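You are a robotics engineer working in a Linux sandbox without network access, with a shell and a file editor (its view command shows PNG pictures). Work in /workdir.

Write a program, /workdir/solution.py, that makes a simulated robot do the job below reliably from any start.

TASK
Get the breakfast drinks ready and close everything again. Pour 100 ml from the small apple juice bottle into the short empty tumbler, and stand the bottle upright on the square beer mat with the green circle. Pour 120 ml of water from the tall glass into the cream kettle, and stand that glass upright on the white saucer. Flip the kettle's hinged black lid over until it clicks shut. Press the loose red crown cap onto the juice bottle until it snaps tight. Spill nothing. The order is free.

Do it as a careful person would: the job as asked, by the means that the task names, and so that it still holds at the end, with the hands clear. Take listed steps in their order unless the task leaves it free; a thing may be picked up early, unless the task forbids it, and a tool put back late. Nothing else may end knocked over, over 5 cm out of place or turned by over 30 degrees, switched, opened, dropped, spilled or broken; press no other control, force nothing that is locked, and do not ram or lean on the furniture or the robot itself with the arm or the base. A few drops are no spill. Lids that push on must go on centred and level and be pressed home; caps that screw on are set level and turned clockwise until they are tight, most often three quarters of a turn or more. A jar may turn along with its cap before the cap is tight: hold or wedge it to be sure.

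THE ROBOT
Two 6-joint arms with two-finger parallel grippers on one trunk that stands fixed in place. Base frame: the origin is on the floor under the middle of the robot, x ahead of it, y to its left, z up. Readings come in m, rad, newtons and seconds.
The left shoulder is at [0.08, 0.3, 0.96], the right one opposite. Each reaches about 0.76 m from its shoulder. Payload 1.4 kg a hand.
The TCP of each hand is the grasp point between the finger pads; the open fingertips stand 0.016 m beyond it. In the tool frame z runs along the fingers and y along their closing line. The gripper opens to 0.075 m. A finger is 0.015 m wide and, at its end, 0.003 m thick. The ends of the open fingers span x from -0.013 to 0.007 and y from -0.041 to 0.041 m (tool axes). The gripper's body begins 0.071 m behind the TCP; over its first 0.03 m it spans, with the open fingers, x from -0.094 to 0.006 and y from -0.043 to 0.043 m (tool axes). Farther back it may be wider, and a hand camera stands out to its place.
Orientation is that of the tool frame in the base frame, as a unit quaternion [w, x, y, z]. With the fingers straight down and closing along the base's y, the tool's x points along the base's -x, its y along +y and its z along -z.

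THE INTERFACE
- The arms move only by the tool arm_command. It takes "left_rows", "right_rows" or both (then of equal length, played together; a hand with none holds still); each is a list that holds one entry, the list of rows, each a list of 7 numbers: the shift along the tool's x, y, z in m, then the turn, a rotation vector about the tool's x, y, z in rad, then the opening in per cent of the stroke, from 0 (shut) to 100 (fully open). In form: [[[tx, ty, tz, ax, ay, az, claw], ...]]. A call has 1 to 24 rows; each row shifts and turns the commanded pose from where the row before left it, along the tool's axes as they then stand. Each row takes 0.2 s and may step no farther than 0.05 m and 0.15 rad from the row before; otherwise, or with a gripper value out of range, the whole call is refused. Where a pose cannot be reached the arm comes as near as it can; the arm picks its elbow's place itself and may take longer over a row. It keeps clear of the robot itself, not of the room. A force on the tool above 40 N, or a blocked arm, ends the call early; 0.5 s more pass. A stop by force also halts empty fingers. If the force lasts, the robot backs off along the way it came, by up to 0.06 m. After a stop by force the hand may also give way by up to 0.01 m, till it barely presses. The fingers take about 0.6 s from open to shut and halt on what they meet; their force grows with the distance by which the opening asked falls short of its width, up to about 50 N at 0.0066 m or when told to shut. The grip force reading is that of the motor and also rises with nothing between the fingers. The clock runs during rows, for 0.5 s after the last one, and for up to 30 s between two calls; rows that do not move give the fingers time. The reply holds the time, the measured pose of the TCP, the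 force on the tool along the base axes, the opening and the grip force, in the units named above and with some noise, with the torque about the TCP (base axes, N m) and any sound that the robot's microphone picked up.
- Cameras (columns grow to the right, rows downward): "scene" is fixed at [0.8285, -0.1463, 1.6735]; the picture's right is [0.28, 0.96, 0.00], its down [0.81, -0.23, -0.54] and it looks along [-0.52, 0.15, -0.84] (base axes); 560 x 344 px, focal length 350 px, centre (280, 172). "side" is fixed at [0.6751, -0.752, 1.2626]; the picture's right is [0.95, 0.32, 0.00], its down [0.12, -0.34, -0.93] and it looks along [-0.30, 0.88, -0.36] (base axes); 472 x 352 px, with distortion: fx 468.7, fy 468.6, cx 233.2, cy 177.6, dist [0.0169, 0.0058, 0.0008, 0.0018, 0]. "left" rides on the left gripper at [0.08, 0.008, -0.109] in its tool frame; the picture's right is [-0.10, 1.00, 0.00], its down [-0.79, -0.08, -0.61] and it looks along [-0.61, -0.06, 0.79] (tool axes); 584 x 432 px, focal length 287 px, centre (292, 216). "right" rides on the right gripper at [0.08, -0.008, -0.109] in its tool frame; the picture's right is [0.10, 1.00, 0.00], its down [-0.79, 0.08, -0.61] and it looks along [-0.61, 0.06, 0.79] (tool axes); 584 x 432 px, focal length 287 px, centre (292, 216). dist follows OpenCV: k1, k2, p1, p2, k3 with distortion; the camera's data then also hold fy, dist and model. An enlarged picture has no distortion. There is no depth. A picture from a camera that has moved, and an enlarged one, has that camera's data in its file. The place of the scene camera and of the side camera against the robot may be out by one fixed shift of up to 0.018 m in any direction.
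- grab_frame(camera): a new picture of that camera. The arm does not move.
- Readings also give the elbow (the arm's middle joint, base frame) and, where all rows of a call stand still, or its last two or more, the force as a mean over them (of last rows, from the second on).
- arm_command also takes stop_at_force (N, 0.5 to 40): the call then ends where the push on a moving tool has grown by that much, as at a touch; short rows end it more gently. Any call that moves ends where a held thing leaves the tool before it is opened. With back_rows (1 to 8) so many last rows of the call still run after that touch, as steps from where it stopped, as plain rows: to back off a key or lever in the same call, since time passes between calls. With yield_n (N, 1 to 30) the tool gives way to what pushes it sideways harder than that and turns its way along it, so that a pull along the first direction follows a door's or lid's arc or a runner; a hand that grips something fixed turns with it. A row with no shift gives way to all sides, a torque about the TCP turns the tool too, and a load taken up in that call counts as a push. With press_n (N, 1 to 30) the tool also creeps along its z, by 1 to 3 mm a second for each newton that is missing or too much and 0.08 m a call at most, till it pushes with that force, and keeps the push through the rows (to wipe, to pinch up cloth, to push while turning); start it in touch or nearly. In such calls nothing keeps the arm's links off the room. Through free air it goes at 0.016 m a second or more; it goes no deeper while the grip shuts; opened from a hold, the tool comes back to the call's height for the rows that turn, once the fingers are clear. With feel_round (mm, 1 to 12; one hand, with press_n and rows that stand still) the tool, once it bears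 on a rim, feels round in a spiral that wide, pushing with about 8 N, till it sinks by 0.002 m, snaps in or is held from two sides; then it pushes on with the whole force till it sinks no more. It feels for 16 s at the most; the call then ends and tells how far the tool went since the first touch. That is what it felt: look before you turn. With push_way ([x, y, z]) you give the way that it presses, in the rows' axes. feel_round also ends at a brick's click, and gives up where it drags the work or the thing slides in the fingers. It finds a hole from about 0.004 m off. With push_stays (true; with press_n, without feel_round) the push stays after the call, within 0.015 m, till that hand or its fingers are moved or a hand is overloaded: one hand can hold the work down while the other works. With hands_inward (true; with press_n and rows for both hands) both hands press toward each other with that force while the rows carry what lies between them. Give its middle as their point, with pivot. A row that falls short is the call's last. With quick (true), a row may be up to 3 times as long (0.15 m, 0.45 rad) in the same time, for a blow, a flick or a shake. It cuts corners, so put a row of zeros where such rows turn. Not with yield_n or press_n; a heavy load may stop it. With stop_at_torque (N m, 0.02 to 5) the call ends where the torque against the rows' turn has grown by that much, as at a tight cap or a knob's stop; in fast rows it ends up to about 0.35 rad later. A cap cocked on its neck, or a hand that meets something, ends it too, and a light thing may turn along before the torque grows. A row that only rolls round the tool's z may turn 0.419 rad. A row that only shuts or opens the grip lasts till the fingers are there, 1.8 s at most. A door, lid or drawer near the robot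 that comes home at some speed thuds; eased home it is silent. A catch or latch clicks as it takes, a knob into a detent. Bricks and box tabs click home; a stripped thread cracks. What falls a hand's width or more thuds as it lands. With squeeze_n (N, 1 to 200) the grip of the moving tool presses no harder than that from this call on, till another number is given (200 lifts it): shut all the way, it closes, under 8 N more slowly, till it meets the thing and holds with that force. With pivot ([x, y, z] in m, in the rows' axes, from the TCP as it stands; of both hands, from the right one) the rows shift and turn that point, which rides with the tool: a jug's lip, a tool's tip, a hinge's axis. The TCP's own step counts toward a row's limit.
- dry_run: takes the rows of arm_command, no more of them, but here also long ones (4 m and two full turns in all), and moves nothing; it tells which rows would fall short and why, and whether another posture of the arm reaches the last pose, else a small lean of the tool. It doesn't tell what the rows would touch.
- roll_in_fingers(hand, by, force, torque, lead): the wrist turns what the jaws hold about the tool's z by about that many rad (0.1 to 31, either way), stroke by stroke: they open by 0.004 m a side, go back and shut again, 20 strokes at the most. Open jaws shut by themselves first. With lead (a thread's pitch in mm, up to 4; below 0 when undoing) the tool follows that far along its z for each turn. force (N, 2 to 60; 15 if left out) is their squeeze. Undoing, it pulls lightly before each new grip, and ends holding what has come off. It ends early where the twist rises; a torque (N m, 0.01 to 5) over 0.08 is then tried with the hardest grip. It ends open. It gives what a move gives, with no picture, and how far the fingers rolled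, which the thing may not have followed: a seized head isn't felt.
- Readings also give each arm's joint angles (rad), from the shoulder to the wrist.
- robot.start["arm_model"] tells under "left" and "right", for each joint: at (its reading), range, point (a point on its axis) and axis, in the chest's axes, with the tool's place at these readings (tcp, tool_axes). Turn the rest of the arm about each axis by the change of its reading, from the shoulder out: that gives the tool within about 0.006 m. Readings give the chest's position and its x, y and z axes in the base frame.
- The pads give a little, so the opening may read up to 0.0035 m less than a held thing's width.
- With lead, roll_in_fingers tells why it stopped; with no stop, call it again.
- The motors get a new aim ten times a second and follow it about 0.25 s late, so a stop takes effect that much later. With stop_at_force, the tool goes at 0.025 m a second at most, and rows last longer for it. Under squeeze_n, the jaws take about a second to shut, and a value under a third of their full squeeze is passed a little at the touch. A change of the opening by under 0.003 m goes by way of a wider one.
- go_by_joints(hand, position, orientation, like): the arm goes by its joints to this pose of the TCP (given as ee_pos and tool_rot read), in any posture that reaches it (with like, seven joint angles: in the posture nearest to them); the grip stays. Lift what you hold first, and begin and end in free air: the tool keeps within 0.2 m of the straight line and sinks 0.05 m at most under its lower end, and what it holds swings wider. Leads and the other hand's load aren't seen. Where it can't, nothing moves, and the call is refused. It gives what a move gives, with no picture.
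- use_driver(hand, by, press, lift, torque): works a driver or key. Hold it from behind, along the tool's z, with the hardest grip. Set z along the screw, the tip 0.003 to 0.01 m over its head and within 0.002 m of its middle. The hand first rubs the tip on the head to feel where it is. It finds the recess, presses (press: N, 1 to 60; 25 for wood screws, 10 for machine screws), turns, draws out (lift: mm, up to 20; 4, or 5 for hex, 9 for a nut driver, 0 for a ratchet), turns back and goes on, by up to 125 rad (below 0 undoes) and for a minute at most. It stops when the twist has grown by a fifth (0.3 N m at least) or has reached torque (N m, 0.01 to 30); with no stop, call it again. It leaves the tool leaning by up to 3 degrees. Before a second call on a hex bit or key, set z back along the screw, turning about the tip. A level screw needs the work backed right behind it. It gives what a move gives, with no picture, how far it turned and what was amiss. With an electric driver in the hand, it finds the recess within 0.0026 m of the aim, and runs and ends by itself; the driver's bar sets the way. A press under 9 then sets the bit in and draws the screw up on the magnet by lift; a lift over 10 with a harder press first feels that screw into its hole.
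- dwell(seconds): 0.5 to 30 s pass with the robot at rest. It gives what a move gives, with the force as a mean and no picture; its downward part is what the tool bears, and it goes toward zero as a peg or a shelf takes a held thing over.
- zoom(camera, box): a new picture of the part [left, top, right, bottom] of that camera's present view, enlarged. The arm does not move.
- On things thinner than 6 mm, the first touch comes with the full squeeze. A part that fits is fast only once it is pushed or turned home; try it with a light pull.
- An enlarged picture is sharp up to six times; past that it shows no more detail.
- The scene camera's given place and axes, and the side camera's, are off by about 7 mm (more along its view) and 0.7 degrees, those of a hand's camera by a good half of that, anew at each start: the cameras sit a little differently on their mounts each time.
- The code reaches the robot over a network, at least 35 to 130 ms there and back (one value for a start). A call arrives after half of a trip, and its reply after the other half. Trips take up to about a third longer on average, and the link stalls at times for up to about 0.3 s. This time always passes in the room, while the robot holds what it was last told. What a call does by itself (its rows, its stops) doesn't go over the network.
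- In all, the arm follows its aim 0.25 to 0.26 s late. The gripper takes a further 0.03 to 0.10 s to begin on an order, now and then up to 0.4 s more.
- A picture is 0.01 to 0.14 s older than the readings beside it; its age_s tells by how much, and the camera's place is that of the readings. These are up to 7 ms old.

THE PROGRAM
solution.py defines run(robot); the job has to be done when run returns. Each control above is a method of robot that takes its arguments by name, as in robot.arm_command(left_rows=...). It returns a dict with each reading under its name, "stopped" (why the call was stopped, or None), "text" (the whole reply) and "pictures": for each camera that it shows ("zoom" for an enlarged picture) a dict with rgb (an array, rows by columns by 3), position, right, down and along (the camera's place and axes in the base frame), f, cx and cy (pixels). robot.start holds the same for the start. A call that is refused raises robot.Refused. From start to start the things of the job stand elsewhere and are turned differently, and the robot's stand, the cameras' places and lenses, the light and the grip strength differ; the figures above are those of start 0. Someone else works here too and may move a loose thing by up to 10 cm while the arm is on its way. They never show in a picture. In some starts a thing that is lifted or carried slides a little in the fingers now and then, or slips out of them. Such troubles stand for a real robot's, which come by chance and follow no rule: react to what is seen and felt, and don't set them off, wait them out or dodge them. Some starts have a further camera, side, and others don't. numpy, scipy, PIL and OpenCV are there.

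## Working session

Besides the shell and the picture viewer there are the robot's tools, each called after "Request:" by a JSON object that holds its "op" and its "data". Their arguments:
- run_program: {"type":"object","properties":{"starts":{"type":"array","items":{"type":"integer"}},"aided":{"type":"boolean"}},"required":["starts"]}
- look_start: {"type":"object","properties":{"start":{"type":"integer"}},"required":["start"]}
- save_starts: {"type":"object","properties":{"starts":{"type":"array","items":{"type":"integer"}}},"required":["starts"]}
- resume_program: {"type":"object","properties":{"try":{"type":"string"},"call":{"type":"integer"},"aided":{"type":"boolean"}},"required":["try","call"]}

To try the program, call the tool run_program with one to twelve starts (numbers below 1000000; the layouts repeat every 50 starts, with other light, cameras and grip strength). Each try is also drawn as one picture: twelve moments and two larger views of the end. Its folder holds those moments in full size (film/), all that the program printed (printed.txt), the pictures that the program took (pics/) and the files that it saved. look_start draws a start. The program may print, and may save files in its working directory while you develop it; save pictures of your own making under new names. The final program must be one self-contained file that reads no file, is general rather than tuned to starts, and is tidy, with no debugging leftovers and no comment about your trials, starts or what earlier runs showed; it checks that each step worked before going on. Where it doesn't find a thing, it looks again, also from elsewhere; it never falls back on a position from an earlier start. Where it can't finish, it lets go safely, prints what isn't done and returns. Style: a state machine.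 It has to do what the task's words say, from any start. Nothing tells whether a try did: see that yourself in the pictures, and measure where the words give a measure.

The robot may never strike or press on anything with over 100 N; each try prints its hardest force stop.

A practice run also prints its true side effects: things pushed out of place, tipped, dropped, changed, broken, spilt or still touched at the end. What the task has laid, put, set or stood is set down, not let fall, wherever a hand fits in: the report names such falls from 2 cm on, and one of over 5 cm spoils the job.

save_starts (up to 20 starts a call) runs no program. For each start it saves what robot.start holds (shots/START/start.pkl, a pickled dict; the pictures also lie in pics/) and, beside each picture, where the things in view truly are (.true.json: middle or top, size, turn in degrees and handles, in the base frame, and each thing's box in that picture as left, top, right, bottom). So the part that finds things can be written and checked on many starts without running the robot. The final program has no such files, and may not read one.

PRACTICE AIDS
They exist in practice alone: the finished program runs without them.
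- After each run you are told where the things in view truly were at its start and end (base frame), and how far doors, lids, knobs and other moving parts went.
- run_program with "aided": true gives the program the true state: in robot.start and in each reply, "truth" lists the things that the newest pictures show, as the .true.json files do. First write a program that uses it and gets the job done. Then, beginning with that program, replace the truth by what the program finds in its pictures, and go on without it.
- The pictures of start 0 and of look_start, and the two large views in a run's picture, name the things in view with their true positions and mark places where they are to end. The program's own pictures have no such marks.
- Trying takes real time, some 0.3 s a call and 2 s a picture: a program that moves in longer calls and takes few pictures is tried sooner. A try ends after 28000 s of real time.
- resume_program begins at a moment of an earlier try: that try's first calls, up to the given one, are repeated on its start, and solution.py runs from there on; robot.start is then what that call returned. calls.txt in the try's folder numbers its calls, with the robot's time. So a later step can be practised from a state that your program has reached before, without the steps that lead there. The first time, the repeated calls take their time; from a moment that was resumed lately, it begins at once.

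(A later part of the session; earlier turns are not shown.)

Request:
{"op": "run_program", "data": {"starts": [101,106,109,112,114,115,116,117,119,120,121,122]}}

```text
start 101: the program ran to its end; ended at 547 s after 416 calls; force stops 0; side effects: spilled 5 ml or g; tea kettle was pushed out of place; something was spilt; picture: runs/047_start101/film.png
truly, at the start (base frame, m): apple juice bottle middle [0.444, 0.188, 0.841], turned -75.0 degrees; whisky tumbler middle [0.571, 0.162, 0.79], turned 123.0 degrees; beer mat middle [0.416, 0.303, 0.747], turned -80.0 degrees; highball glass middle [0.545, 0.047, 0.821], turned -138.0 degrees; kettle middle [0.553, -0.143, 0.844], turned 23.0 degrees; left saucer middle [0.281, -0.187, 0.753], turned -2.0 degrees; kettle lid middle [0.573, -0.134, 1.002], turned to 81.8 degrees (shut 0.0, open 82.0); crown cap middle [0.3, 0.11, 0.75], turned 90.0 degrees; kettle switch middle [0.613, -0.222, 0.768], turned to 0.0 degrees (shut 0.0, open 14.0); table menu middle [0.77, 0.19, 0.816], turned -90.0 degrees
truly, at the end (base frame, m): apple juice bottle middle [0.409, 0.3, 0.843], turned -54.0 degrees; whisky tumbler middle [0.571, 0.162, 0.79], turned 123.0 degrees; beer mat middle [0.416, 0.303, 0.747], turned -80.0 degrees; highball glass middle [0.284, -0.191, 0.827], turned 157.0 degrees; kettle middle [0.573, -0.101, 0.844], turned -40.0 degrees; left saucer middle [0.281, -0.187, 0.753], turned -2.0 degrees; kettle lid middle [0.552, -0.083, 0.945], turned to -0.0 degrees (shut 0.0, open 82.0); crown cap middle [0.409, 0.3, 0.938], turned -115.0 degrees
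truly, parts that move: kettle lid turns from 0 (shut) to 82 (open) degrees: 81.8 at the start, -0 to 82 on the way, -0 at the end; kettle switch turns from 0 (shut) to 14 (open) degrees: 0 at the start, 0 to 0 on the way, 0 at the end
Trouble with the glass: the glass slipped in the fingers
All done.
Poured 101 ml of 100 ml into the tumbler.
Poured 125 ml of 120 ml into the kettle.

start 106: the program ran to its end; ended at 374 s after 277 calls; force stops 0; side effects: none; picture: runs/047_start106/film.png
truly, at the start (base frame, m): apple juice bottle middle [0.596, 0.129, 0.841], turned 85.0 degrees; whisky tumbler middle [0.713, 0.333, 0.79], turned 150.0 degrees; beer mat middle [0.432, 0.307, 0.747], turned 86.0 degrees; highball glass middle [0.375, -0.005, 0.821], turned -11.0 degrees; kettle middle [0.632, -0.082, 0.844], turned 112.0 degrees; left saucer middle [0.406, -0.133, 0.753], turned -168.0 degrees; kettle lid middle [0.624, -0.062, 1.002], turned to 81.8 degrees (shut 0.0, open 82.0); crown cap middle [0.35, 0.11, 0.75], turned 90.0 degrees; kettle switch middle [0.713, -0.024, 0.768], turned to 0.0 degrees (shut 0.0, open 14.0); table menu middle [0.82, 0.19, 0.816], turned -90.0 degrees
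truly, at the end (base frame, m): apple juice bottle middle [0.431, 0.306, 0.843], turned 110.0 degrees; whisky tumbler middle [0.713, 0.333, 0.79], turned 150.0 degrees; beer mat middle [0.432, 0.307, 0.747], turned 86.0 degrees; highball glass middle [0.406, -0.131, 0.827], turned 2.0 degrees; kettle middle [0.632, -0.082, 0.844], turned 112.0 degrees; left saucer middle [0.406, -0.133, 0.753], turned -168.0 degrees; kettle lid middle [0.642, -0.108, 0.945], turned to -0.0 degrees (shut 0.0, open 82.0); crown cap middle [0.431, 0.306, 0.938], turned 96.0 degrees
truly, parts that move: kettle lid turns from 0 (shut) to 82 (open) degrees: 81.8 at the start, -0 to 81.8 on the way, -0 at the end; kettle switch turns from 0 (shut) to 14 (open) degrees: 0 at the start, 0 to 0 on the way, 0 at the end
All done.
Poured 101 ml of 100 ml into the tumbler.
Poured 120 ml of 120 ml into the kettle.

start 109: the program ran to its end; ended at 367 s after 284 calls; force stops 0; side effects: none; picture: runs/047_start109/film.png
truly, at the start (base frame, m): apple juice bottle middle [0.646, -0.024, 0.841], turned -76.0 degrees; whisky tumbler middle [0.739, 0.278, 0.79], turned -143.0 degrees; beer mat middle [0.472, 0.236, 0.747], turned -87.0 degrees; highball glass middle [0.551, -0.028, 0.821], turned 102.0 degrees; kettle middle [0.672, -0.23, 0.844], turned -3.0 degrees; left saucer middle [0.45, -0.232, 0.753], turned 52.0 degrees; kettle lid middle [0.694, -0.231, 1.002], turned to 81.8 degrees (shut 0.0, open 82.0); crown cap middle [0.4, 0.06, 0.75], turned 90.0 degrees; kettle switch middle [0.691, -0.328, 0.768], turned to 0.0 degrees (shut 0.0, open 14.0)
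truly, at the end (base frame, m): apple juice bottle middle [0.474, 0.236, 0.843], turned -62.0 degrees; whisky tumbler middle [0.739, 0.278, 0.79], turned -143.0 degrees; beer mat middle [0.472, 0.236, 0.747], turned -87.0 degrees; highball glass middle [0.455, -0.237, 0.828], turned 55.0 degrees; kettle middle [0.672, -0.23, 0.844], turned -3.0 degrees; left saucer middle [0.45, -0.232, 0.753], turned 52.0 degrees; kettle lid middle [0.644, -0.228, 0.945], turned to -0.0 degrees (shut 0.0, open 82.0); crown cap middle [0.474, 0.236, 0.938], turned 116.0 degrees
truly, parts that move: kettle lid turns from 0 (shut) to 82 (open) degrees: 81.8 at the start, -0 to 81.8 on the way, -0 at the end; kettle switch turns from 0 (shut) to 14 (open) degrees: 0 at the start, 0 to 0 on the way, 0 at the end
All done.
Poured 96 ml of 100 ml into the tumbler.
Poured 122 ml of 120 ml into the kettle.

start 112: the program ran to its end; ended at 360 s after 272 calls; force stops 0; side effects: none; picture: runs/047_start112/film.png
truly, at the start (base frame, m): apple juice bottle middle [0.571, 0.107, 0.841], turned -162.0 degrees; whisky tumbler middle [0.555, 0.335, 0.79], turned 25.0 degrees; beer mat middle [0.314, 0.299, 0.747], turned -16.0 degrees; highball glass middle [0.584, 0.003, 0.821], turned 69.0 degrees; kettle middle [0.631, -0.192, 0.844], turned -8.0 degrees; left saucer middle [0.356, -0.165, 0.753], turned 45.0 degrees; kettle lid middle [0.653, -0.194, 1.002], turned to 81.8 degrees (shut 0.0, open 82.0); crown cap middle [0.35, 0.11, 0.75], turned 90.0 degrees; kettle switch middle [0.641, -0.291, 0.768], turned to 0.0 degrees (shut 0.0, open 14.0); table menu middle [0.82, 0.19, 0.816], turned -90.0 degrees
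truly, at the end (base frame, m): apple juice bottle middle [0.312, 0.302, 0.843], turned -97.0 degrees; whisky tumbler middle [0.555, 0.335, 0.79], turned 25.0 degrees; beer mat middle [0.314, 0.299, 0.747], turned -16.0 degrees; highball glass middle [0.356, -0.17, 0.827], turned 39.0 degrees; kettle middle [0.631, -0.192, 0.844], turned -9.0 degrees; left saucer middle [0.356, -0.165, 0.753], turned 45.0 degrees; kettle lid middle [0.603, -0.187, 0.945], turned to -0.0 degrees (shut 0.0, open 82.0); crown cap middle [0.312, 0.302, 0.938], turned 126.0 degrees
truly, parts that move: kettle lid turns from 0 (shut) to 82 (open) degrees: 81.8 at the start, -0 to 81.8 on the way, -0 at the end; kettle switch turns from 0 (shut) to 14 (open) degrees: 0 at the start, 0 to 0 on the way, 0 at the end
All done.
Poured 100 ml of 100 ml into the tumbler.
Poured 122 ml of 120 ml into the kettle.

start 114: the program ran to its end; ended at 401 s after 307 calls; force stops 0; side effects: none; picture: runs/047_start114/film.png
truly, at the start (base frame, m): apple juice bottle middle [0.471, 0.128, 0.841], turned -26.0 degrees; whisky tumbler middle [0.492, 0.257, 0.79], turned 160.0 degrees; beer mat middle [0.376, 0.248, 0.747], turned -124.0 degrees; highball glass middle [0.368, -0.03, 0.821], turned 8.0 degrees; kettle middle [0.576, -0.099, 0.844], turned 32.0 degrees; left saucer middle [0.321, -0.215, 0.753], turned -118.0 degrees; kettle lid middle [0.594, -0.088, 1.002], turned to 81.8 degrees (shut 0.0, open 82.0); crown cap middle [0.35, 0.06, 0.75], turned 90.0 degrees; kettle switch middle [0.647, -0.169, 0.768], turned to 0.0 degrees (shut 0.0, open 14.0)
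truly, at the end (base frame, m): apple juice bottle middle [0.375, 0.251, 0.843], turned -7.0 degrees; whisky tumbler middle [0.492, 0.257, 0.79], turned 160.0 degrees; beer mat middle [0.376, 0.248, 0.747], turned -124.0 degrees; highball glass middle [0.325, -0.211, 0.827], turned -10.0 degrees; kettle middle [0.576, -0.099, 0.844], turned 32.0 degrees; left saucer middle [0.321, -0.215, 0.753], turned -118.0 degrees; kettle lid middle [0.552, -0.114, 0.945], turned to -0.0 degrees (shut 0.0, open 82.0); crown cap middle [0.375, 0.251, 0.938], turned 125.0 degrees
truly, parts that move: kettle lid turns from 0 (shut) to 82 (open) degrees: 81.8 at the start, -0 to 81.8 on the way, -0 at the end; kettle switch turns from 0 (shut) to 14 (open) degrees: 0 at the start, 0 to 0 on the way, 0 at the end
All done.
Poured 104 ml of 100 ml into the tumbler.
Poured 118 ml of 120 ml into the kettle.

start 115: the program ran to its end; ended at 404 s after 294 calls; force stops 0; side effects: none; picture: runs/047_start115/film.png
truly, at the start (base frame, m): apple juice bottle middle [0.486, 0.042, 0.841], turned 112.0 degrees; whisky tumbler middle [0.697, 0.256, 0.79], turned 50.0 degrees; beer mat middle [0.389, 0.272, 0.747], turned 69.0 degrees; highball glass middle [0.596, 0.036, 0.821], turned 169.0 degrees; kettle middle [0.679, -0.178, 0.844], turned -17.0 degrees; left saucer middle [0.398, -0.194, 0.753], turned 90.0 degrees; kettle lid middle [0.7, -0.184, 1.002], turned to 81.8 degrees (shut 0.0, open 82.0); crown cap middle [0.35, 0.11, 0.75], turned 90.0 degrees; kettle switch middle [0.675, -0.277, 0.768], turned to 0.0 degrees (shut 0.0, open 14.0); table menu middle [0.82, 0.19, 0.816], turned -90.0 degrees
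truly, at the end (base frame, m): apple juice bottle middle [0.389, 0.269, 0.843], turned 122.0 degrees; whisky tumbler middle [0.697, 0.256, 0.79], turned 50.0 degrees; beer mat middle [0.389, 0.272, 0.747], turned 69.0 degrees; highball glass middle [0.399, -0.2, 0.828], turned 123.0 degrees; kettle middle [0.679, -0.178, 0.844], turned -17.0 degrees; left saucer middle [0.398, -0.194, 0.753], turned 90.0 degrees; kettle lid middle [0.652, -0.169, 0.945], turned to -0.0 degrees (shut 0.0, open 82.0); crown cap middle [0.389, 0.269, 0.938], turned 7.0 degrees
truly, parts that move: kettle lid turns from 0 (shut) to 82 (open) degrees: 81.8 at the start, -0 to 81.8 on the way, -0 at the end; kettle switch turns from 0 (shut) to 14 (open) degrees: 0 at the start, 0 to 0 on the way, 0 at the end
All done.
Poured 101 ml of 100 ml into the tumbler.
Poured 121 ml of 120 ml into the kettle.

start 116: the program ran to its end; ended at 458 s after 339 calls; force stops 0; side effects: none; picture: runs/047_start116/film.png
truly, at the start (base frame, m): apple juice bottle middle [0.628, 0.191, 0.841], turned 27.0 degrees; whisky tumbler middle [0.582, 0.331, 0.79], turned -33.0 degrees; beer mat middle [0.354, 0.312, 0.747], turned 39.0 degrees; highball glass middle [0.432, 0.081, 0.821], turned -136.0 degrees; kettle middle [0.57, -0.066, 0.844], turned 179.0 degrees; left saucer middle [0.277, 0.003, 0.753], turned 40.0 degrees; kettle lid middle [0.548, -0.066, 1.002], turned to 81.8 degrees (shut 0.0, open 82.0); crown cap middle [0.3, 0.16, 0.75], turned 90.0 degrees; kettle switch middle [0.547, 0.031, 0.768], turned to 0.0 degrees (shut 0.0, open 14.0); table menu middle [0.77, 0.24, 0.816], turned -90.0 degrees; salt cellar middle [0.79, 0.12, 0.785], turned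 90.0 degrees
truly, at the end (base frame, m): apple juice bottle middle [0.354, 0.31, 0.843], turned -7.0 degrees; whisky tumbler middle [0.582, 0.331, 0.79], turned -32.0 degrees; beer mat middle [0.354, 0.312, 0.747], turned 39.0 degrees; highball glass middle [0.281, 0.009, 0.828], turned -119.0 degrees; kettle middle [0.57, -0.066, 0.844], turned 179.0 degrees; left saucer middle [0.277, 0.003, 0.753], turned 41.0 degrees; kettle lid middle [0.598, -0.066, 0.945], turned to -0.0 degrees (shut 0.0, open 82.0); crown cap middle [0.354, 0.31, 0.938], turned 31.0 degrees
truly, parts that move: kettle lid turns from 0 (shut) to 82 (open) degrees: 81.8 at the start, -0 to 81.8 on the way, -0 at the end; kettle switch turns from 0 (shut) to 14 (open) degrees: 0 at the start, 0 to 0 on the way, 0 at the end
All done.
Poured 98 ml of 100 ml into the tumbler.
Poured 120 ml of 120 ml into the kettle.

start 117: the program ran to its end; ended at 353 s after 278 calls; force stops 0; side effects: none; picture: runs/047_start117/film.png
truly, at the start (base frame, m): apple juice bottle middle [0.607, 0.055, 0.841], turned 145.0 degrees; whisky tumbler middle [0.762, 0.272, 0.79], turned -41.0 degrees; beer mat middle [0.361, 0.235, 0.747], turned -70.0 degrees; highball glass middle [0.498, 0.136, 0.821], turned 3.0 degrees; kettle middle [0.593, -0.188, 0.844], turned -9.0 degrees; left saucer middle [0.361, -0.083, 0.753], turned -96.0 degrees; kettle lid middle [0.615, -0.191, 1.002], turned to 81.8 degrees (shut 0.0, open 82.0); kettle switch middle [0.602, -0.287, 0.768], turned to 0.0 degrees (shut 0.0, open 14.0); crown cap middle [0.4, 0.11, 0.75], turned 90.0 degrees
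truly, at the end (base frame, m): apple juice bottle middle [0.361, 0.233, 0.843], turned 119.0 degrees; whisky tumbler middle [0.762, 0.272, 0.79], turned -41.0 degrees; beer mat middle [0.361, 0.235, 0.747], turned -70.0 degrees; highball glass middle [0.362, -0.084, 0.827], turned -1.0 degrees; kettle middle [0.593, -0.188, 0.844], turned -9.0 degrees; left saucer middle [0.361, -0.083, 0.753], turned -96.0 degrees; kettle lid middle [0.565, -0.183, 0.945], turned to -0.0 degrees (shut 0.0, open 82.0); crown cap middle [0.361, 0.233, 0.938], turned 106.0 degrees
truly, parts that move: kettle lid turns from 0 (shut) to 82 (open) degrees: 81.8 at the start, -0 to 81.8 on the way, -0 at the end; kettle switch turns from 0 (shut) to 14 (open) degrees: 0 at the start, 0 to 0 on the way, 0 at the end
All done.
Poured 100 ml of 100 ml into the tumbler.
Poured 120 ml of 120 ml into the kettle.

start 119: the program ran to its end; ended at 414 s after 332 calls; force stops 0; side effects: none; picture: runs/047_start119/film.png
truly, at the start (base frame, m): apple juice bottle middle [0.476, 0.159, 0.841], turned 57.0 degrees; whisky tumbler middle [0.538, 0.264, 0.79], turned -92.0 degrees; beer mat middle [0.275, 0.204, 0.747], turned -55.0 degrees; highball glass middle [0.312, -0.047, 0.821], turned 142.0 degrees; kettle middle [0.563, -0.166, 0.844], turned -14.0 degrees; left saucer middle [0.281, -0.238, 0.753], turned 167.0 degrees; kettle lid middle [0.584, -0.171, 1.002], turned to 81.8 degrees (shut 0.0, open 82.0); kettle switch middle [0.563, -0.266, 0.768], turned to 0.0 degrees (shut 0.0, open 14.0); crown cap middle [0.3, 0.06, 0.75], turned 90.0 degrees; table menu middle [0.77, 0.14, 0.816], turned -90.0 degrees
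truly, at the end (base frame, m): apple juice bottle middle [0.274, 0.203, 0.843], turned 93.0 degrees; whisky tumbler middle [0.545, 0.263, 0.79], turned -84.0 degrees; beer mat middle [0.275, 0.204, 0.747], turned -55.0 degrees; highball glass middle [0.285, -0.242, 0.828], turned 121.0 degrees; kettle middle [0.563, -0.166, 0.844], turned -14.0 degrees; left saucer middle [0.281, -0.238, 0.753], turned 167.0 degrees; kettle lid middle [0.535, -0.159, 0.945], turned to -0.0 degrees (shut 0.0, open 82.0); crown cap middle [0.274, 0.203, 0.938], turned 114.0 degrees
truly, parts that move: kettle lid turns from 0 (shut) to 82 (open) degrees: 81.8 at the start, -0 to 81.8 on the way, -0 at the end; kettle switch turns from 0 (shut) to 14 (open) degrees: 0 at the start, 0 to 0 on the way, 0 at the end
Trouble with the bottle: no room to pour into the tumbler
All done.
Poured 109 ml of 100 ml into the tumbler.
Poured 121 ml of 120 ml into the kettle.

start 120: the program ran to its end; ended at 361 s after 271 calls; force stops 0; side effects: none; picture: runs/047_start120/film.png
truly, at the start (base frame, m): apple juice bottle middle [0.451, 0.236, 0.841], turned 87.0 degrees; whisky tumbler middle [0.605, 0.25, 0.79], turned 67.0 degrees; beer mat middle [0.336, 0.315, 0.747], turned -144.0 degrees; highball glass middle [0.48, 0.051, 0.821], turned 131.0 degrees; kettle middle [0.64, -0.093, 0.844], turned -103.0 degrees; left saucer middle [0.323, -0.026, 0.753], turned -5.0 degrees; kettle lid middle [0.636, -0.114, 1.002], turned to 81.8 degrees (shut 0.0, open 82.0); crown cap middle [0.35, 0.11, 0.75], turned 90.0 degrees; kettle switch middle [0.541, -0.095, 0.768], turned to 0.0 degrees (shut 0.0, open 14.0)
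truly, at the end (base frame, m): apple juice bottle middle [0.337, 0.318, 0.843], turned 138.0 degrees; whisky tumbler middle [0.605, 0.25, 0.79], turned 67.0 degrees; beer mat middle [0.336, 0.315, 0.747], turned -144.0 degrees; highball glass middle [0.325, -0.032, 0.828], turned 116.0 degrees; kettle middle [0.64, -0.093, 0.844], turned -103.0 degrees; left saucer middle [0.323, -0.026, 0.753], turned -5.0 degrees; kettle lid middle [0.647, -0.065, 0.945], turned to -0.0 degrees (shut 0.0, open 82.0); crown cap middle [0.337, 0.318, 0.938], turned 127.0 degrees
truly, parts that move: kettle lid turns from 0 (shut) to 82 (open) degrees: 81.8 at the start, -0 to 81.8 on the way, -0 at the end; kettle switch turns from 0 (shut) to 14 (open) degrees: 0 at the start, 0 to 0 on the way, 0 at the end
All done.
Poured 101 ml of 100 ml into the tumbler.
Poured 123 ml of 120 ml into the kettle.

start 121: the program ran to its end; ended at 437 s after 340 calls; force stops 0; side effects: none; picture: runs/047_start121/film.png
truly, at the start (base frame, m): apple juice bottle middle [0.623, 0.126, 0.841], turned 3.0 degrees; whisky tumbler middle [0.687, 0.368, 0.79], turned 87.0 degrees; beer mat middle [0.455, 0.225, 0.747], turned -6.0 degrees; highball glass middle [0.547, 0.111, 0.821], turned 92.0 degrees; kettle middle [0.63, -0.093, 0.844], turned -4.0 degrees; left saucer middle [0.269, -0.027, 0.753], turned 104.0 degrees; kettle lid middle [0.652, -0.094, 1.002], turned to 81.8 degrees (shut 0.0, open 82.0); crown cap middle [0.3, 0.16, 0.75], turned 90.0 degrees; kettle switch middle [0.647, -0.191, 0.768], turned to 0.0 degrees (shut 0.0, open 14.0); table menu middle [0.77, 0.24, 0.816], turned -90.0 degrees; salt cellar middle [0.79, 0.12, 0.785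], turned 90.0 degrees
truly, at the end (base frame, m): apple juice bottle middle [0.452, 0.225, 0.843], turned 2.0 degrees; whisky tumbler middle [0.687, 0.368, 0.79], turned 87.0 degrees; beer mat middle [0.455, 0.225, 0.747], turned -6.0 degrees; highball glass middle [0.262, -0.026, 0.827], turned 139.0 degrees; kettle middle [0.631, -0.093, 0.844], turned -4.0 degrees; left saucer middle [0.269, -0.027, 0.753], turned 104.0 degrees; kettle lid middle [0.603, -0.091, 0.945], turned to -0.0 degrees (shut 0.0, open 82.0); crown cap middle [0.452, 0.225, 0.938], turned 119.0 degrees
truly, parts that move: kettle lid turns from 0 (shut) to 82 (open) degrees: 81.8 at the start, -0 to 81.8 on the way, -0 at the end; kettle switch turns from 0 (shut) to 14 (open) degrees: 0 at the start, 0 to 0 on the way, 0 at the end
Trouble with the glass: the glass slipped in the fingers
Trouble with the bottle: the bottle slipped in the fingers
All done.
Poured 99 ml of 100 ml into the tumbler.
Poured 124 ml of 120 ml into the kettle.

start 122: the program ran to its end; ended at 338 s after 275 calls; force stops 0; side effects: none; picture: runs/047_start122/film.png
truly, at the start (base frame, m): apple juice bottle middle [0.599, 0.096, 0.841], turned -93.0 degrees; whisky tumbler middle [0.614, 0.291, 0.79], turned -16.0 degrees; beer mat middle [0.375, 0.274, 0.747], turned -4.0 degrees; highball glass middle [0.541, 0.181, 0.821], turned -150.0 degrees; kettle middle [0.607, -0.122, 0.844], turned 1.0 degrees; left saucer middle [0.371, -0.098, 0.753], turned -152.0 degrees; kettle lid middle [0.629, -0.121, 1.002], turned to 81.8 degrees (shut 0.0, open 82.0); crown cap middle [0.4, 0.16, 0.75], turned 90.0 degrees; kettle switch middle [0.633, -0.218, 0.768], turned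 to 0.0 degrees (shut 0.0, open 14.0)
truly, at the end (base frame, m): apple juice bottle middle [0.378, 0.273, 0.843], turned -112.0 degrees; whisky tumbler middle [0.614, 0.291, 0.79], turned -16.0 degrees; beer mat middle [0.375, 0.274, 0.747], turned -4.0 degrees; highball glass middle [0.369, -0.098, 0.827], turned 175.0 degrees; kettle middle [0.607, -0.122, 0.844], turned 1.0 degrees; left saucer middle [0.371, -0.098, 0.753], turned -152.0 degrees; kettle lid middle [0.579, -0.121, 0.945], turned to -0.0 degrees (shut 0.0, open 82.0); crown cap middle [0.378, 0.273, 0.938], turned 105.0 degrees
truly, parts that move: kettle lid turns from 0 (shut) to 82 (open) degrees: 81.8 at the start, -0 to 81.8 on the way, -0 at the end; kettle switch turns from 0 (shut) to 14 (open) degrees: 0 at the start, 0 to 0 on the way, 0 at the end
All done.
Poured 101 ml of 100 ml into the tumbler.
Poured 121 ml of 120 ml into the kettle.
```

```bash
cd /workdir; grep -nE "STATE|TROUBLE|plan|grip |PULSE|POURED|found|lift|REPLY|CHECKED|grasp|order|presence kettle" runs/047_start101/out.txt | awk -F: '{$1=""; print}' | sed -E 's/ +/ /g; s/(true )?err None//' | awk '/glass/{g=1} {print}' | sed -n '/STATE check_drink glass/,$p' | cut -c1-130 | head -120
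```

```text
 [195] STATE check_drink glass t 258.5
 [196] presence kettle q 0.81 seen 1.00 ratio 1.00
 [199] STATE take_vessel glass t 258.5
 [200] presence kettle q 0.81 seen 1.00 ratio 1.00
 [200] plan glass left [32.1] [4.9, 0.0, 109.1] pitch 10
 [201] REPLY arm_command None ['stops so far 4']
 [204] REPLY arm_command None ['stops so far 4']
 [205] REPLY go_by_joints None ['stops so far 4']
 [208] REPLY arm_command None ['stops so far 4']
 [209] REPLY arm_command None ['stops so far 4']
 [209] grasp glass width 0.059 tool err [1.0, 1.3, 0.6]
 [209] STATE lift_vessel glass t 272.9
 [210] REPLY go_by_joints None ['stops so far 4']
 [211] REPLY go_by_joints None ['stops so far 4']
 [211] lift 0.005 borne 4.5 of 4.7 tool err [-0.1, 0.1, -2.6] 
 [212] REPLY go_by_joints None ['stops so far 4']
 [212] lift 0.02 borne 4.6 of 4.7 tool err [1.1, 0.9, 0.9] 
 [213] REPLY go_by_joints None ['stops so far 4']
 [213] lift 0.04 borne 4.9 of 4.7 tool err [0.4, 1.7, -2.1] 
 [214] REPLY go_by_joints None ['stops so far 4']
 [214] lift 0.06 borne 4.1 of 4.7 tool err [0.8, 1.1, -1.5] 
 [215] grip glass swing 0 slide 0 q 0.50 seen 0.63 
 [215] STATE carry_to_receiver glass t 276.9
 [216] presence kettle q 0.80 seen 1.00 ratio 1.00
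 [218] pour plan [31.9] way/turn [ 57. -90.] [58.7, 13.8]
 [219] REPLY arm_command None ['stops so far 4']
 [219] STATE pour_pulse glass t 282.7
 [220] presence kettle q 0.65 seen 0.31 ratio 0.96
 [222] REPLY arm_command None ['stops so far 4']
 [225] found kettle q 0.73 seen 2.11
 [226] REPLY arm_command None ['stops so far 4']
 [227] REPLY arm_command stopped in row 12 (left hand) the arm was blocked; the commanded pose is now the measured one ['stops so 
 [228] REPLY go_by_joints None ['stops so far 5']
 [229] presence kettle q 0.79 seen 0.43 ratio 0.99
 [230] REPLY go_by_joints None ['stops so far 5']
 [231] REPLY go_by_joints None ['stops so far 5']
 [232] REPLY go_by_joints None ['stops so far 5']
 [233] REPLY go_by_joints None ['stops so far 5']
 [233] PULSE glass start 54.0 peak 78.94 rows 23 error 0.00 expect 90.0 from 196.3
 [234] REPLY arm_command None ['stops so far 5']
 [235] REPLY arm_command None ['stops so far 5']
 [236] grip glass swing 0 slide 0 q 0.52 seen 0.64 
 [237] REPLY dwell None ['stops so far 5']
 [238] STATE carry_to_stand glass t 311.8
 [239] presence kettle q 0.82 seen 0.24 ratio 1.11
 [241] stand plan [34.8]
 [242] REPLY arm_command None ['stops so far 5']
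 [243] grip glass swing 0 slide 0 q 0.52 seen 0.71 
 [244] REPLY dwell None ['stops so far 5']
 [246] REPLY arm_command None ['stops so far 5']
 [248] REPLY arm_command None ['stops so far 5']
 [249] REPLY arm_command None ['stops so far 5']
 [251] REPLY arm_command None ['stops so far 5']
 [251] POURED glass 94.3 (expected 90.0) error now 0.39
 [251] STATE carry_to_receiver glass t 335.4
 [252] presence kettle q 0.79 seen 1.00 ratio 1.00
 [254] pour plan [31.9] way/turn [ 57. -90.] [58.7, 13.8]
 [255] REPLY arm_command None ['stops so far 5']
 [255] STATE pour_pulse glass t 339.3
 [256] presence kettle q 0.83 seen 0.23 ratio 1.05
 [258] REPLY arm_command None ['stops so far 5']
 [261] found kettle q 0.71 seen 2.07
 [262] REPLY arm_command None ['stops so far 5']
 [263] REPLY arm_command None ['stops so far 5']
 [264] presence kettle q 0.80 seen 0.43 ratio 1.00
 [265] REPLY go_by_joints None ['stops so far 5']
 [266] REPLY go_by_joints None ['stops so far 5']
 [267] REPLY go_by_joints None ['stops so far 5']
 [268] REPLY go_by_joints None ['stops so far 5']
 [269] REPLY go_by_joints None ['stops so far 5']
 [270] REPLY go_by_joints None ['stops so far 5']
 [271] REPLY go_by_joints None ['stops so far 5']
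 [271] PULSE glass start 65.7 peak 81.82 rows 12 error 0.39 expect 25.6 from 102.0
 [272] REPLY arm_command stopped in row 13 (left hand) the arm was blocked; the commanded pose is now the measured one ['stops so 
 [273] REPLY go_by_joints None ['stops so far 6']
 [274] REPLY arm_command None ['stops so far 6']
 [275] grip glass swing 0 slide 0 q 0.49 seen 0.65 
 [276] REPLY dwell None ['stops so far 6']
 [277] STATE carry_to_stand glass t 367.2
 [278] presence kettle q 0.87 seen 0.26 ratio 1.00
 [280] stand plan [34.8]
 [281] REPLY arm_command None ['stops so far 6']
 [282] grip glass swing 0 slide 0 q 0.55 seen 0.72 
 [283] REPLY dwell None ['stops so far 6']
 [285] REPLY arm_command None ['stops so far 6']
 [287] REPLY arm_command None ['stops so far 6']
 [287] POURED glass 116.1 (expected 120.0) error now 0.16
 [290] REPLY arm_command None ['stops so far 6']
 [293] found saucer q 0.84 seen 2.77
 [294] REPLY arm_command None ['stops so far 6']
 [295] REPLY go_by_joints None ['stops so far 6']
 [296] REPLY go_by_joints None ['stops so far 6']
 [297] REPLY go_by_joints None ['stops so far 6']
 [298] REPLY go_by_joints None ['stops so far 6']
 [299] REPLY go_by_joints None ['stops so far 6']
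 [300] REPLY go_by_joints None ['stops so far 6']
 [301] REPLY arm_command None ['stops so far 6']
 [302] REPLY go_by_joints None ['stops so far 6']
 [302] STATE clear_hands glass t 395.1
 [303] REPLY arm_command None ['stops so far 6']
 [304] REPLY arm_command None ['stops so far 6']
 [304] STATE choose glass t 402.5
 [304] STATE check_drink glass t 402.5
 [305] presence kettle q 0.80 seen 1.00 ratio 1.00
 [310] REPLY arm_command None ['stops so far 6']
 [312] REPLY arm_command None ['stops so far 6']
 [313] REPLY arm_command None ['stops so far 6']
 [314] REPLY arm_command None ['stops so far 6']
 [316] REPLY arm_command None ['stops so far 6']
 [317] REPLY arm_command None ['stops so far 6']
 [317] CHECKED glass 113.82426203986356 was 116.1
 [317] STATE take_vessel glass t 427.4
 [318] presence kettle q 0.80 seen 1.00 ratio 1.00
 [318] plan glass left [31.6] [4.9, 0.0, 109.1] pitch 10
 [319] REPLY arm_command None ['stops so far 6']
 [322] REPLY arm_command None ['stops so far 6']
 [323] REPLY go_by_joints None ['stops so far 6']
 [324] REPLY go_by_joints None ['stops so far 6']
 [325] REPLY go_by_joints None ['stops so far 6']
 [328] REPLY arm_command None ['stops so far 6']
```

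View /workdir/runs/047_start101/film.png

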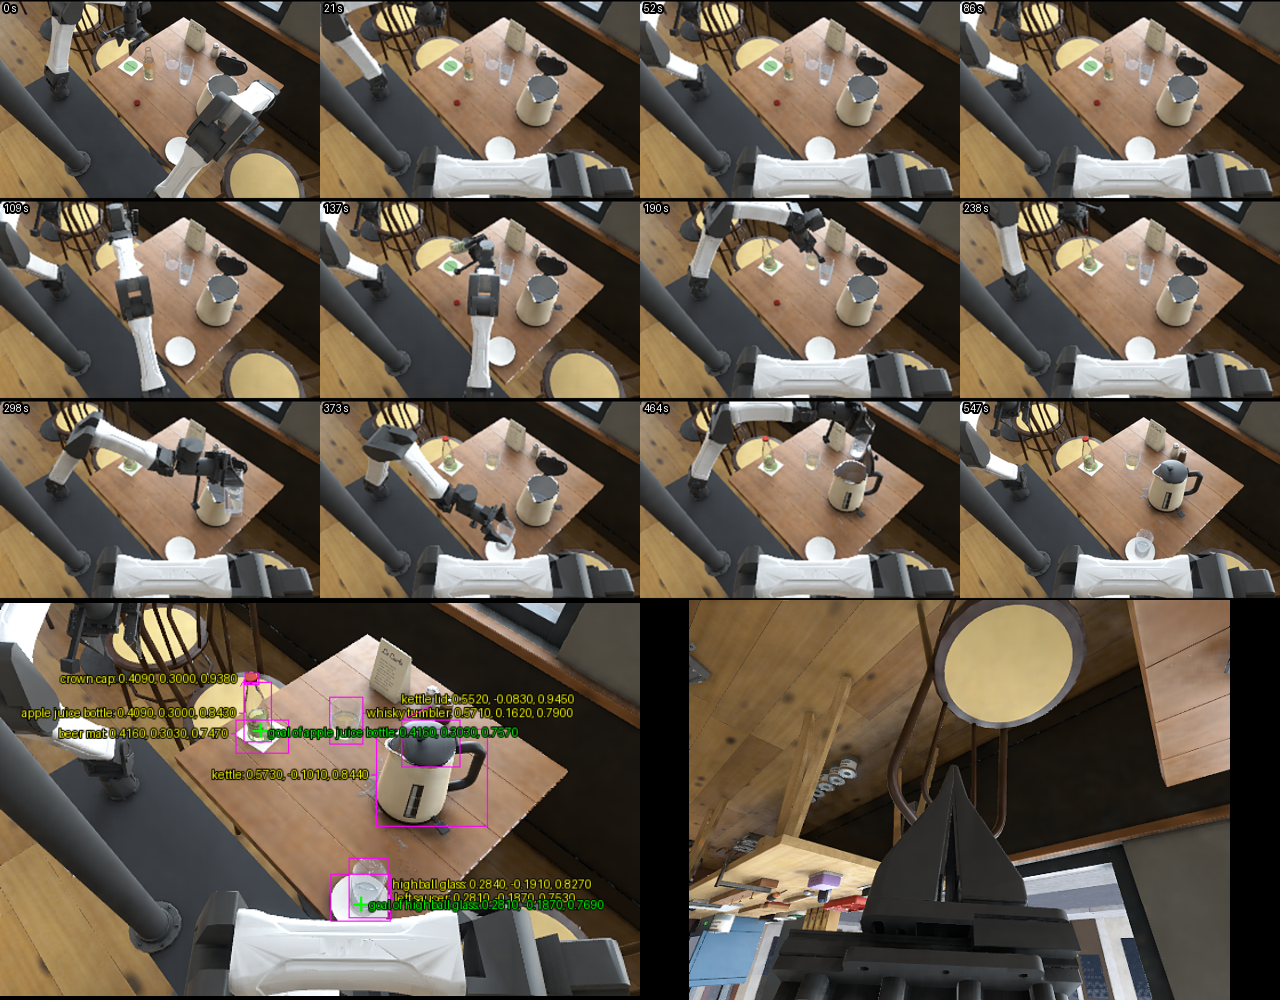

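```bash
cd /workdir; W=190 tools/lg 047_start101 329 400 "None \['stops so far [0-9]+'\]|lift |(locate|presence) (tumbler|bottle)" | sed -E 's/(true )?err None//'; grep -E "REPLY.*stopped" runs/047_*/out.txt | sed -E 's/the commanded.*//; s/runs.047_//; s/out.txt//; s/ +/ /g' | cut -c1-110
```

```text
[329] grasp glass width 0.0583 tool err [0.8, -0.3, 2.0]
[329] STATE lift_vessel glass t 443.0
[331] lift 0.005 borne 3.1 of 3.6 tool err [0.4, -0.1, -3.0] 
[332] lift 0.02 borne 2.9 of 3.6 tool err [1.1, -1.7, 5.7] 
[333] lift 0.04 borne 3.1 of 3.6 tool err [0.4, -0.1, -1.2] 
[334] lift 0.06 borne 3.0 of 3.6 tool err [0.9, -0.3, 1.1] 
[335] grip glass swing 0 slide 0 q 0.38 seen 0.69 
[335] STATE carry_to_receiver glass t 447.5
[336] locate kettle ['scene'] reach 0.035 moved [4.8, 3.4, 0.0] q 0.81 seen 1.00 
[336] presence kettle q 0.80 seen 1.00 ratio 1.00
[337] locate tumbler ['scene'] reach 0.035 moved [0.0, 1.2, 0.0] q 0.59 seen 1.00 
[337] presence tumbler q 0.51 seen 1.00 ratio 1.00
[338] locate bottle ['scene'] reach 0.035 moved [-2.0, -3.4, 0.0] q 0.63 seen 1.00 
[338] presence bottle q 0.60 seen 1.00 ratio 1.00
[338] pour plan [31.3] way/turn [-137. 90.] [53.7, -18.1]
[339] STATE pour_pulse glass t 453.1
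[340] locate kettle ['scene'] reach 0.035 moved [32.0, -35.6, 0.0] q 0.16 seen 1.00 
[340] presence kettle q -0.02 seen 1.00 ratio -0.15
[341] lookout kettle right merit -0.19 [ 0.438 -0.2926 1.1013]
[343] locate kettle ['scene', 'right'] reach 0.13 moved [28.0, 78.4, 0.0] q 0.61 seen 2.00 
[345] locate kettle ['scene', 'right', 'scene', 'right'] reach 0.008 moved [0.0, -0.6, 0.0] q 0.60 seen 3.78 
[345] found kettle q 0.61 seen 3.78
[346] STATE carry_to_receiver glass t 463.6
[347] locate kettle ['scene'] reach 0.035 moved [1.4, -0.6, 0.0] q 0.70 seen 1.00 
[347] presence kettle q 0.71 seen 1.00 ratio 1.01
[348] locate tumbler ['scene'] reach 0.035 moved [0.0, 1.2, 0.0] q 0.59 seen 1.00 
[348] presence tumbler q 0.50 seen 1.00 ratio 1.00
[349] locate bottle ['scene'] reach 0.035 moved [-2.0, -3.4, 0.0] q 0.63 seen 1.00 
[349] presence bottle q 0.60 seen 1.00 ratio 1.00
[349] pour plan [31.3] way/turn [-137. 90.] [53.7, -18.1]
[350] STATE pour_pulse glass t 465.7
[351] locate kettle ['scene'] reach 0.035 moved [1.4, -0.6, 0.0] q 0.70 seen 1.00 
[351] presence kettle q 0.71 seen 1.00 ratio 1.01
[353] locate kettle ['scene'] reach 0.035 moved [1.4, 0.0, 0.0] q 0.70 seen 1.00 
[353] presence kettle q 0.70 seen 1.00 ratio 1.00
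[360] before ready: tool err [0.4, 0.4, 5.0] tilt miss -0.40
[361] ready: tool err [-0.3, -0.6, 0.4] tilt miss -0.08 
[361] PULSE glass start 68.1 peak 81.31 rows 10 error 0.16 expect 9.0 from 82.5
[364] grip glass swing 0 slide 25 q 0.52 seen 0.65 
[364] TROUBLE Trouble('the glass slipped in the fingers') 
[364] STATE recover glass t 481.2
[364] stand plan [34.8]
[373] down: tool err [1.6, -2.4, 11.2] 
[375] STATE clear_hands glass t 495.1
[377] STATE choose glass t 502.7
[377] STATE check_drink glass t 502.7
[378] locate kettle ['scene'] reach 0.035 moved [1.4, -1.2, 0.0] q 0.72 seen 1.00 
[378] presence kettle q 0.72 seen 1.00 ratio 1.01
[379] locate tumbler ['scene'] reach 0.035 moved [0.0, 1.2, 0.0] q 0.58 seen 1.00 
[379] presence tumbler q 0.50 seen 1.00 ratio 1.00
[380] locate bottle ['scene'] reach 0.035 moved [-2.0, -4.0, 0.0] q 0.63 seen 1.00 
[380] presence bottle q 0.60 seen 1.00 ratio 1.00
[381] locate glass ['scene'] reach 0.035 moved [3.6, 6.8, 0.0] q 0.61 seen 0.71 
[381] presence glass q 0.53 seen 0.68 ratio 0.94
[383] level glass ['scene'] 0.0220 18.8 ml q 0.00 seen 0.00 rival 0.00
[383] lookout glass right merit -0.13 [ 0.3107 -0.2743 0.9325]
[386] level glass ['scene', 'right'] 0.0453 71.1 ml q 0.66 seen 1.00 rival 0.60
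[386] POURED glass 125.2 (expected 122.8) error now 0.38
[387] lookout glass right merit -0.13 [ 0.3107 -0.2743 0.9325]
[390] lookout glass left merit -0.22 [ 0.2975 -0.1457 0.949 ]
[393] level glass ['scene', 'right', 'left'] 0.0455 71.7 ml q 0.63 seen 2.00 rival 0.53
[393] CHECKED glass 124.64499953779058 was 125.2
[393] standing off by [11.1] true None
[393] STATE clear_hands glass t 528.3
[393] STATE choose glass t 528.3
[393] STATE shut_lid lid t 528.3
[394] locate kettle ['scene'] reach 0.035 moved [1.4, -1.2, 0.0] q 0.72 seen 1.00 
[394] presence kettle q 0.72 seen 1.00 ratio 1.01
[395] locate tumbler ['scene'] reach 0.035 moved [0.0, 1.2, 0.0] q 0.59 seen 1.00 
[395] presence tumbler q 0.51 seen 1.00 ratio 1.00
[396] locate bottle ['scene'] reach 0.035 moved [-2.0, -3.4, 0.0] q 0.64 seen 1.00 
[396] presence bottle q 0.61 seen 1.00 ratio 1.00
[397] locate glass ['scene'] reach 0.035 moved [3.6, 6.8, 0.0] q 0.62 seen 0.71 
[397] presence glass q 0.54 seen 0.70 ratio 0.95
[397] lid plan right [25.1, 42.5]
[399] locate kettle ['scene'] reach 0.035 moved [1.4, -1.2, 0.0] q 0.72 seen 1.00 
[399] presence kettle q 0.72 seen 1.00 ratio 1.01
start101/:[73] REPLY arm_command stopped in row 15 (right hand): the arm was blocked; 
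start101/:[80] REPLY arm_command stopped in row 22 (right hand): the arm was blocked; 
start101/:[99] REPLY arm_command stopped in row 13 (right hand): the arm was blocked; 
start101/:[108] REPLY arm_command stopped in row 6 (right hand): the arm was blocked; 
start101/:[227] REPLY arm_command stopped in row 12 (left hand): the arm was blocked; 
start101/:[272] REPLY arm_command stopped in row 13 (left hand): the arm was blocked; 
start112/:[219] REPLY arm_command stopped in row 12 (left hand): the arm was blocked; 
start117/:[70] REPLY arm_command stopped in row 12 (left hand): the arm was blocked; 
start117/:[96] REPLY arm_command stopped in row 14 (left hand): the arm was blocked; 
```

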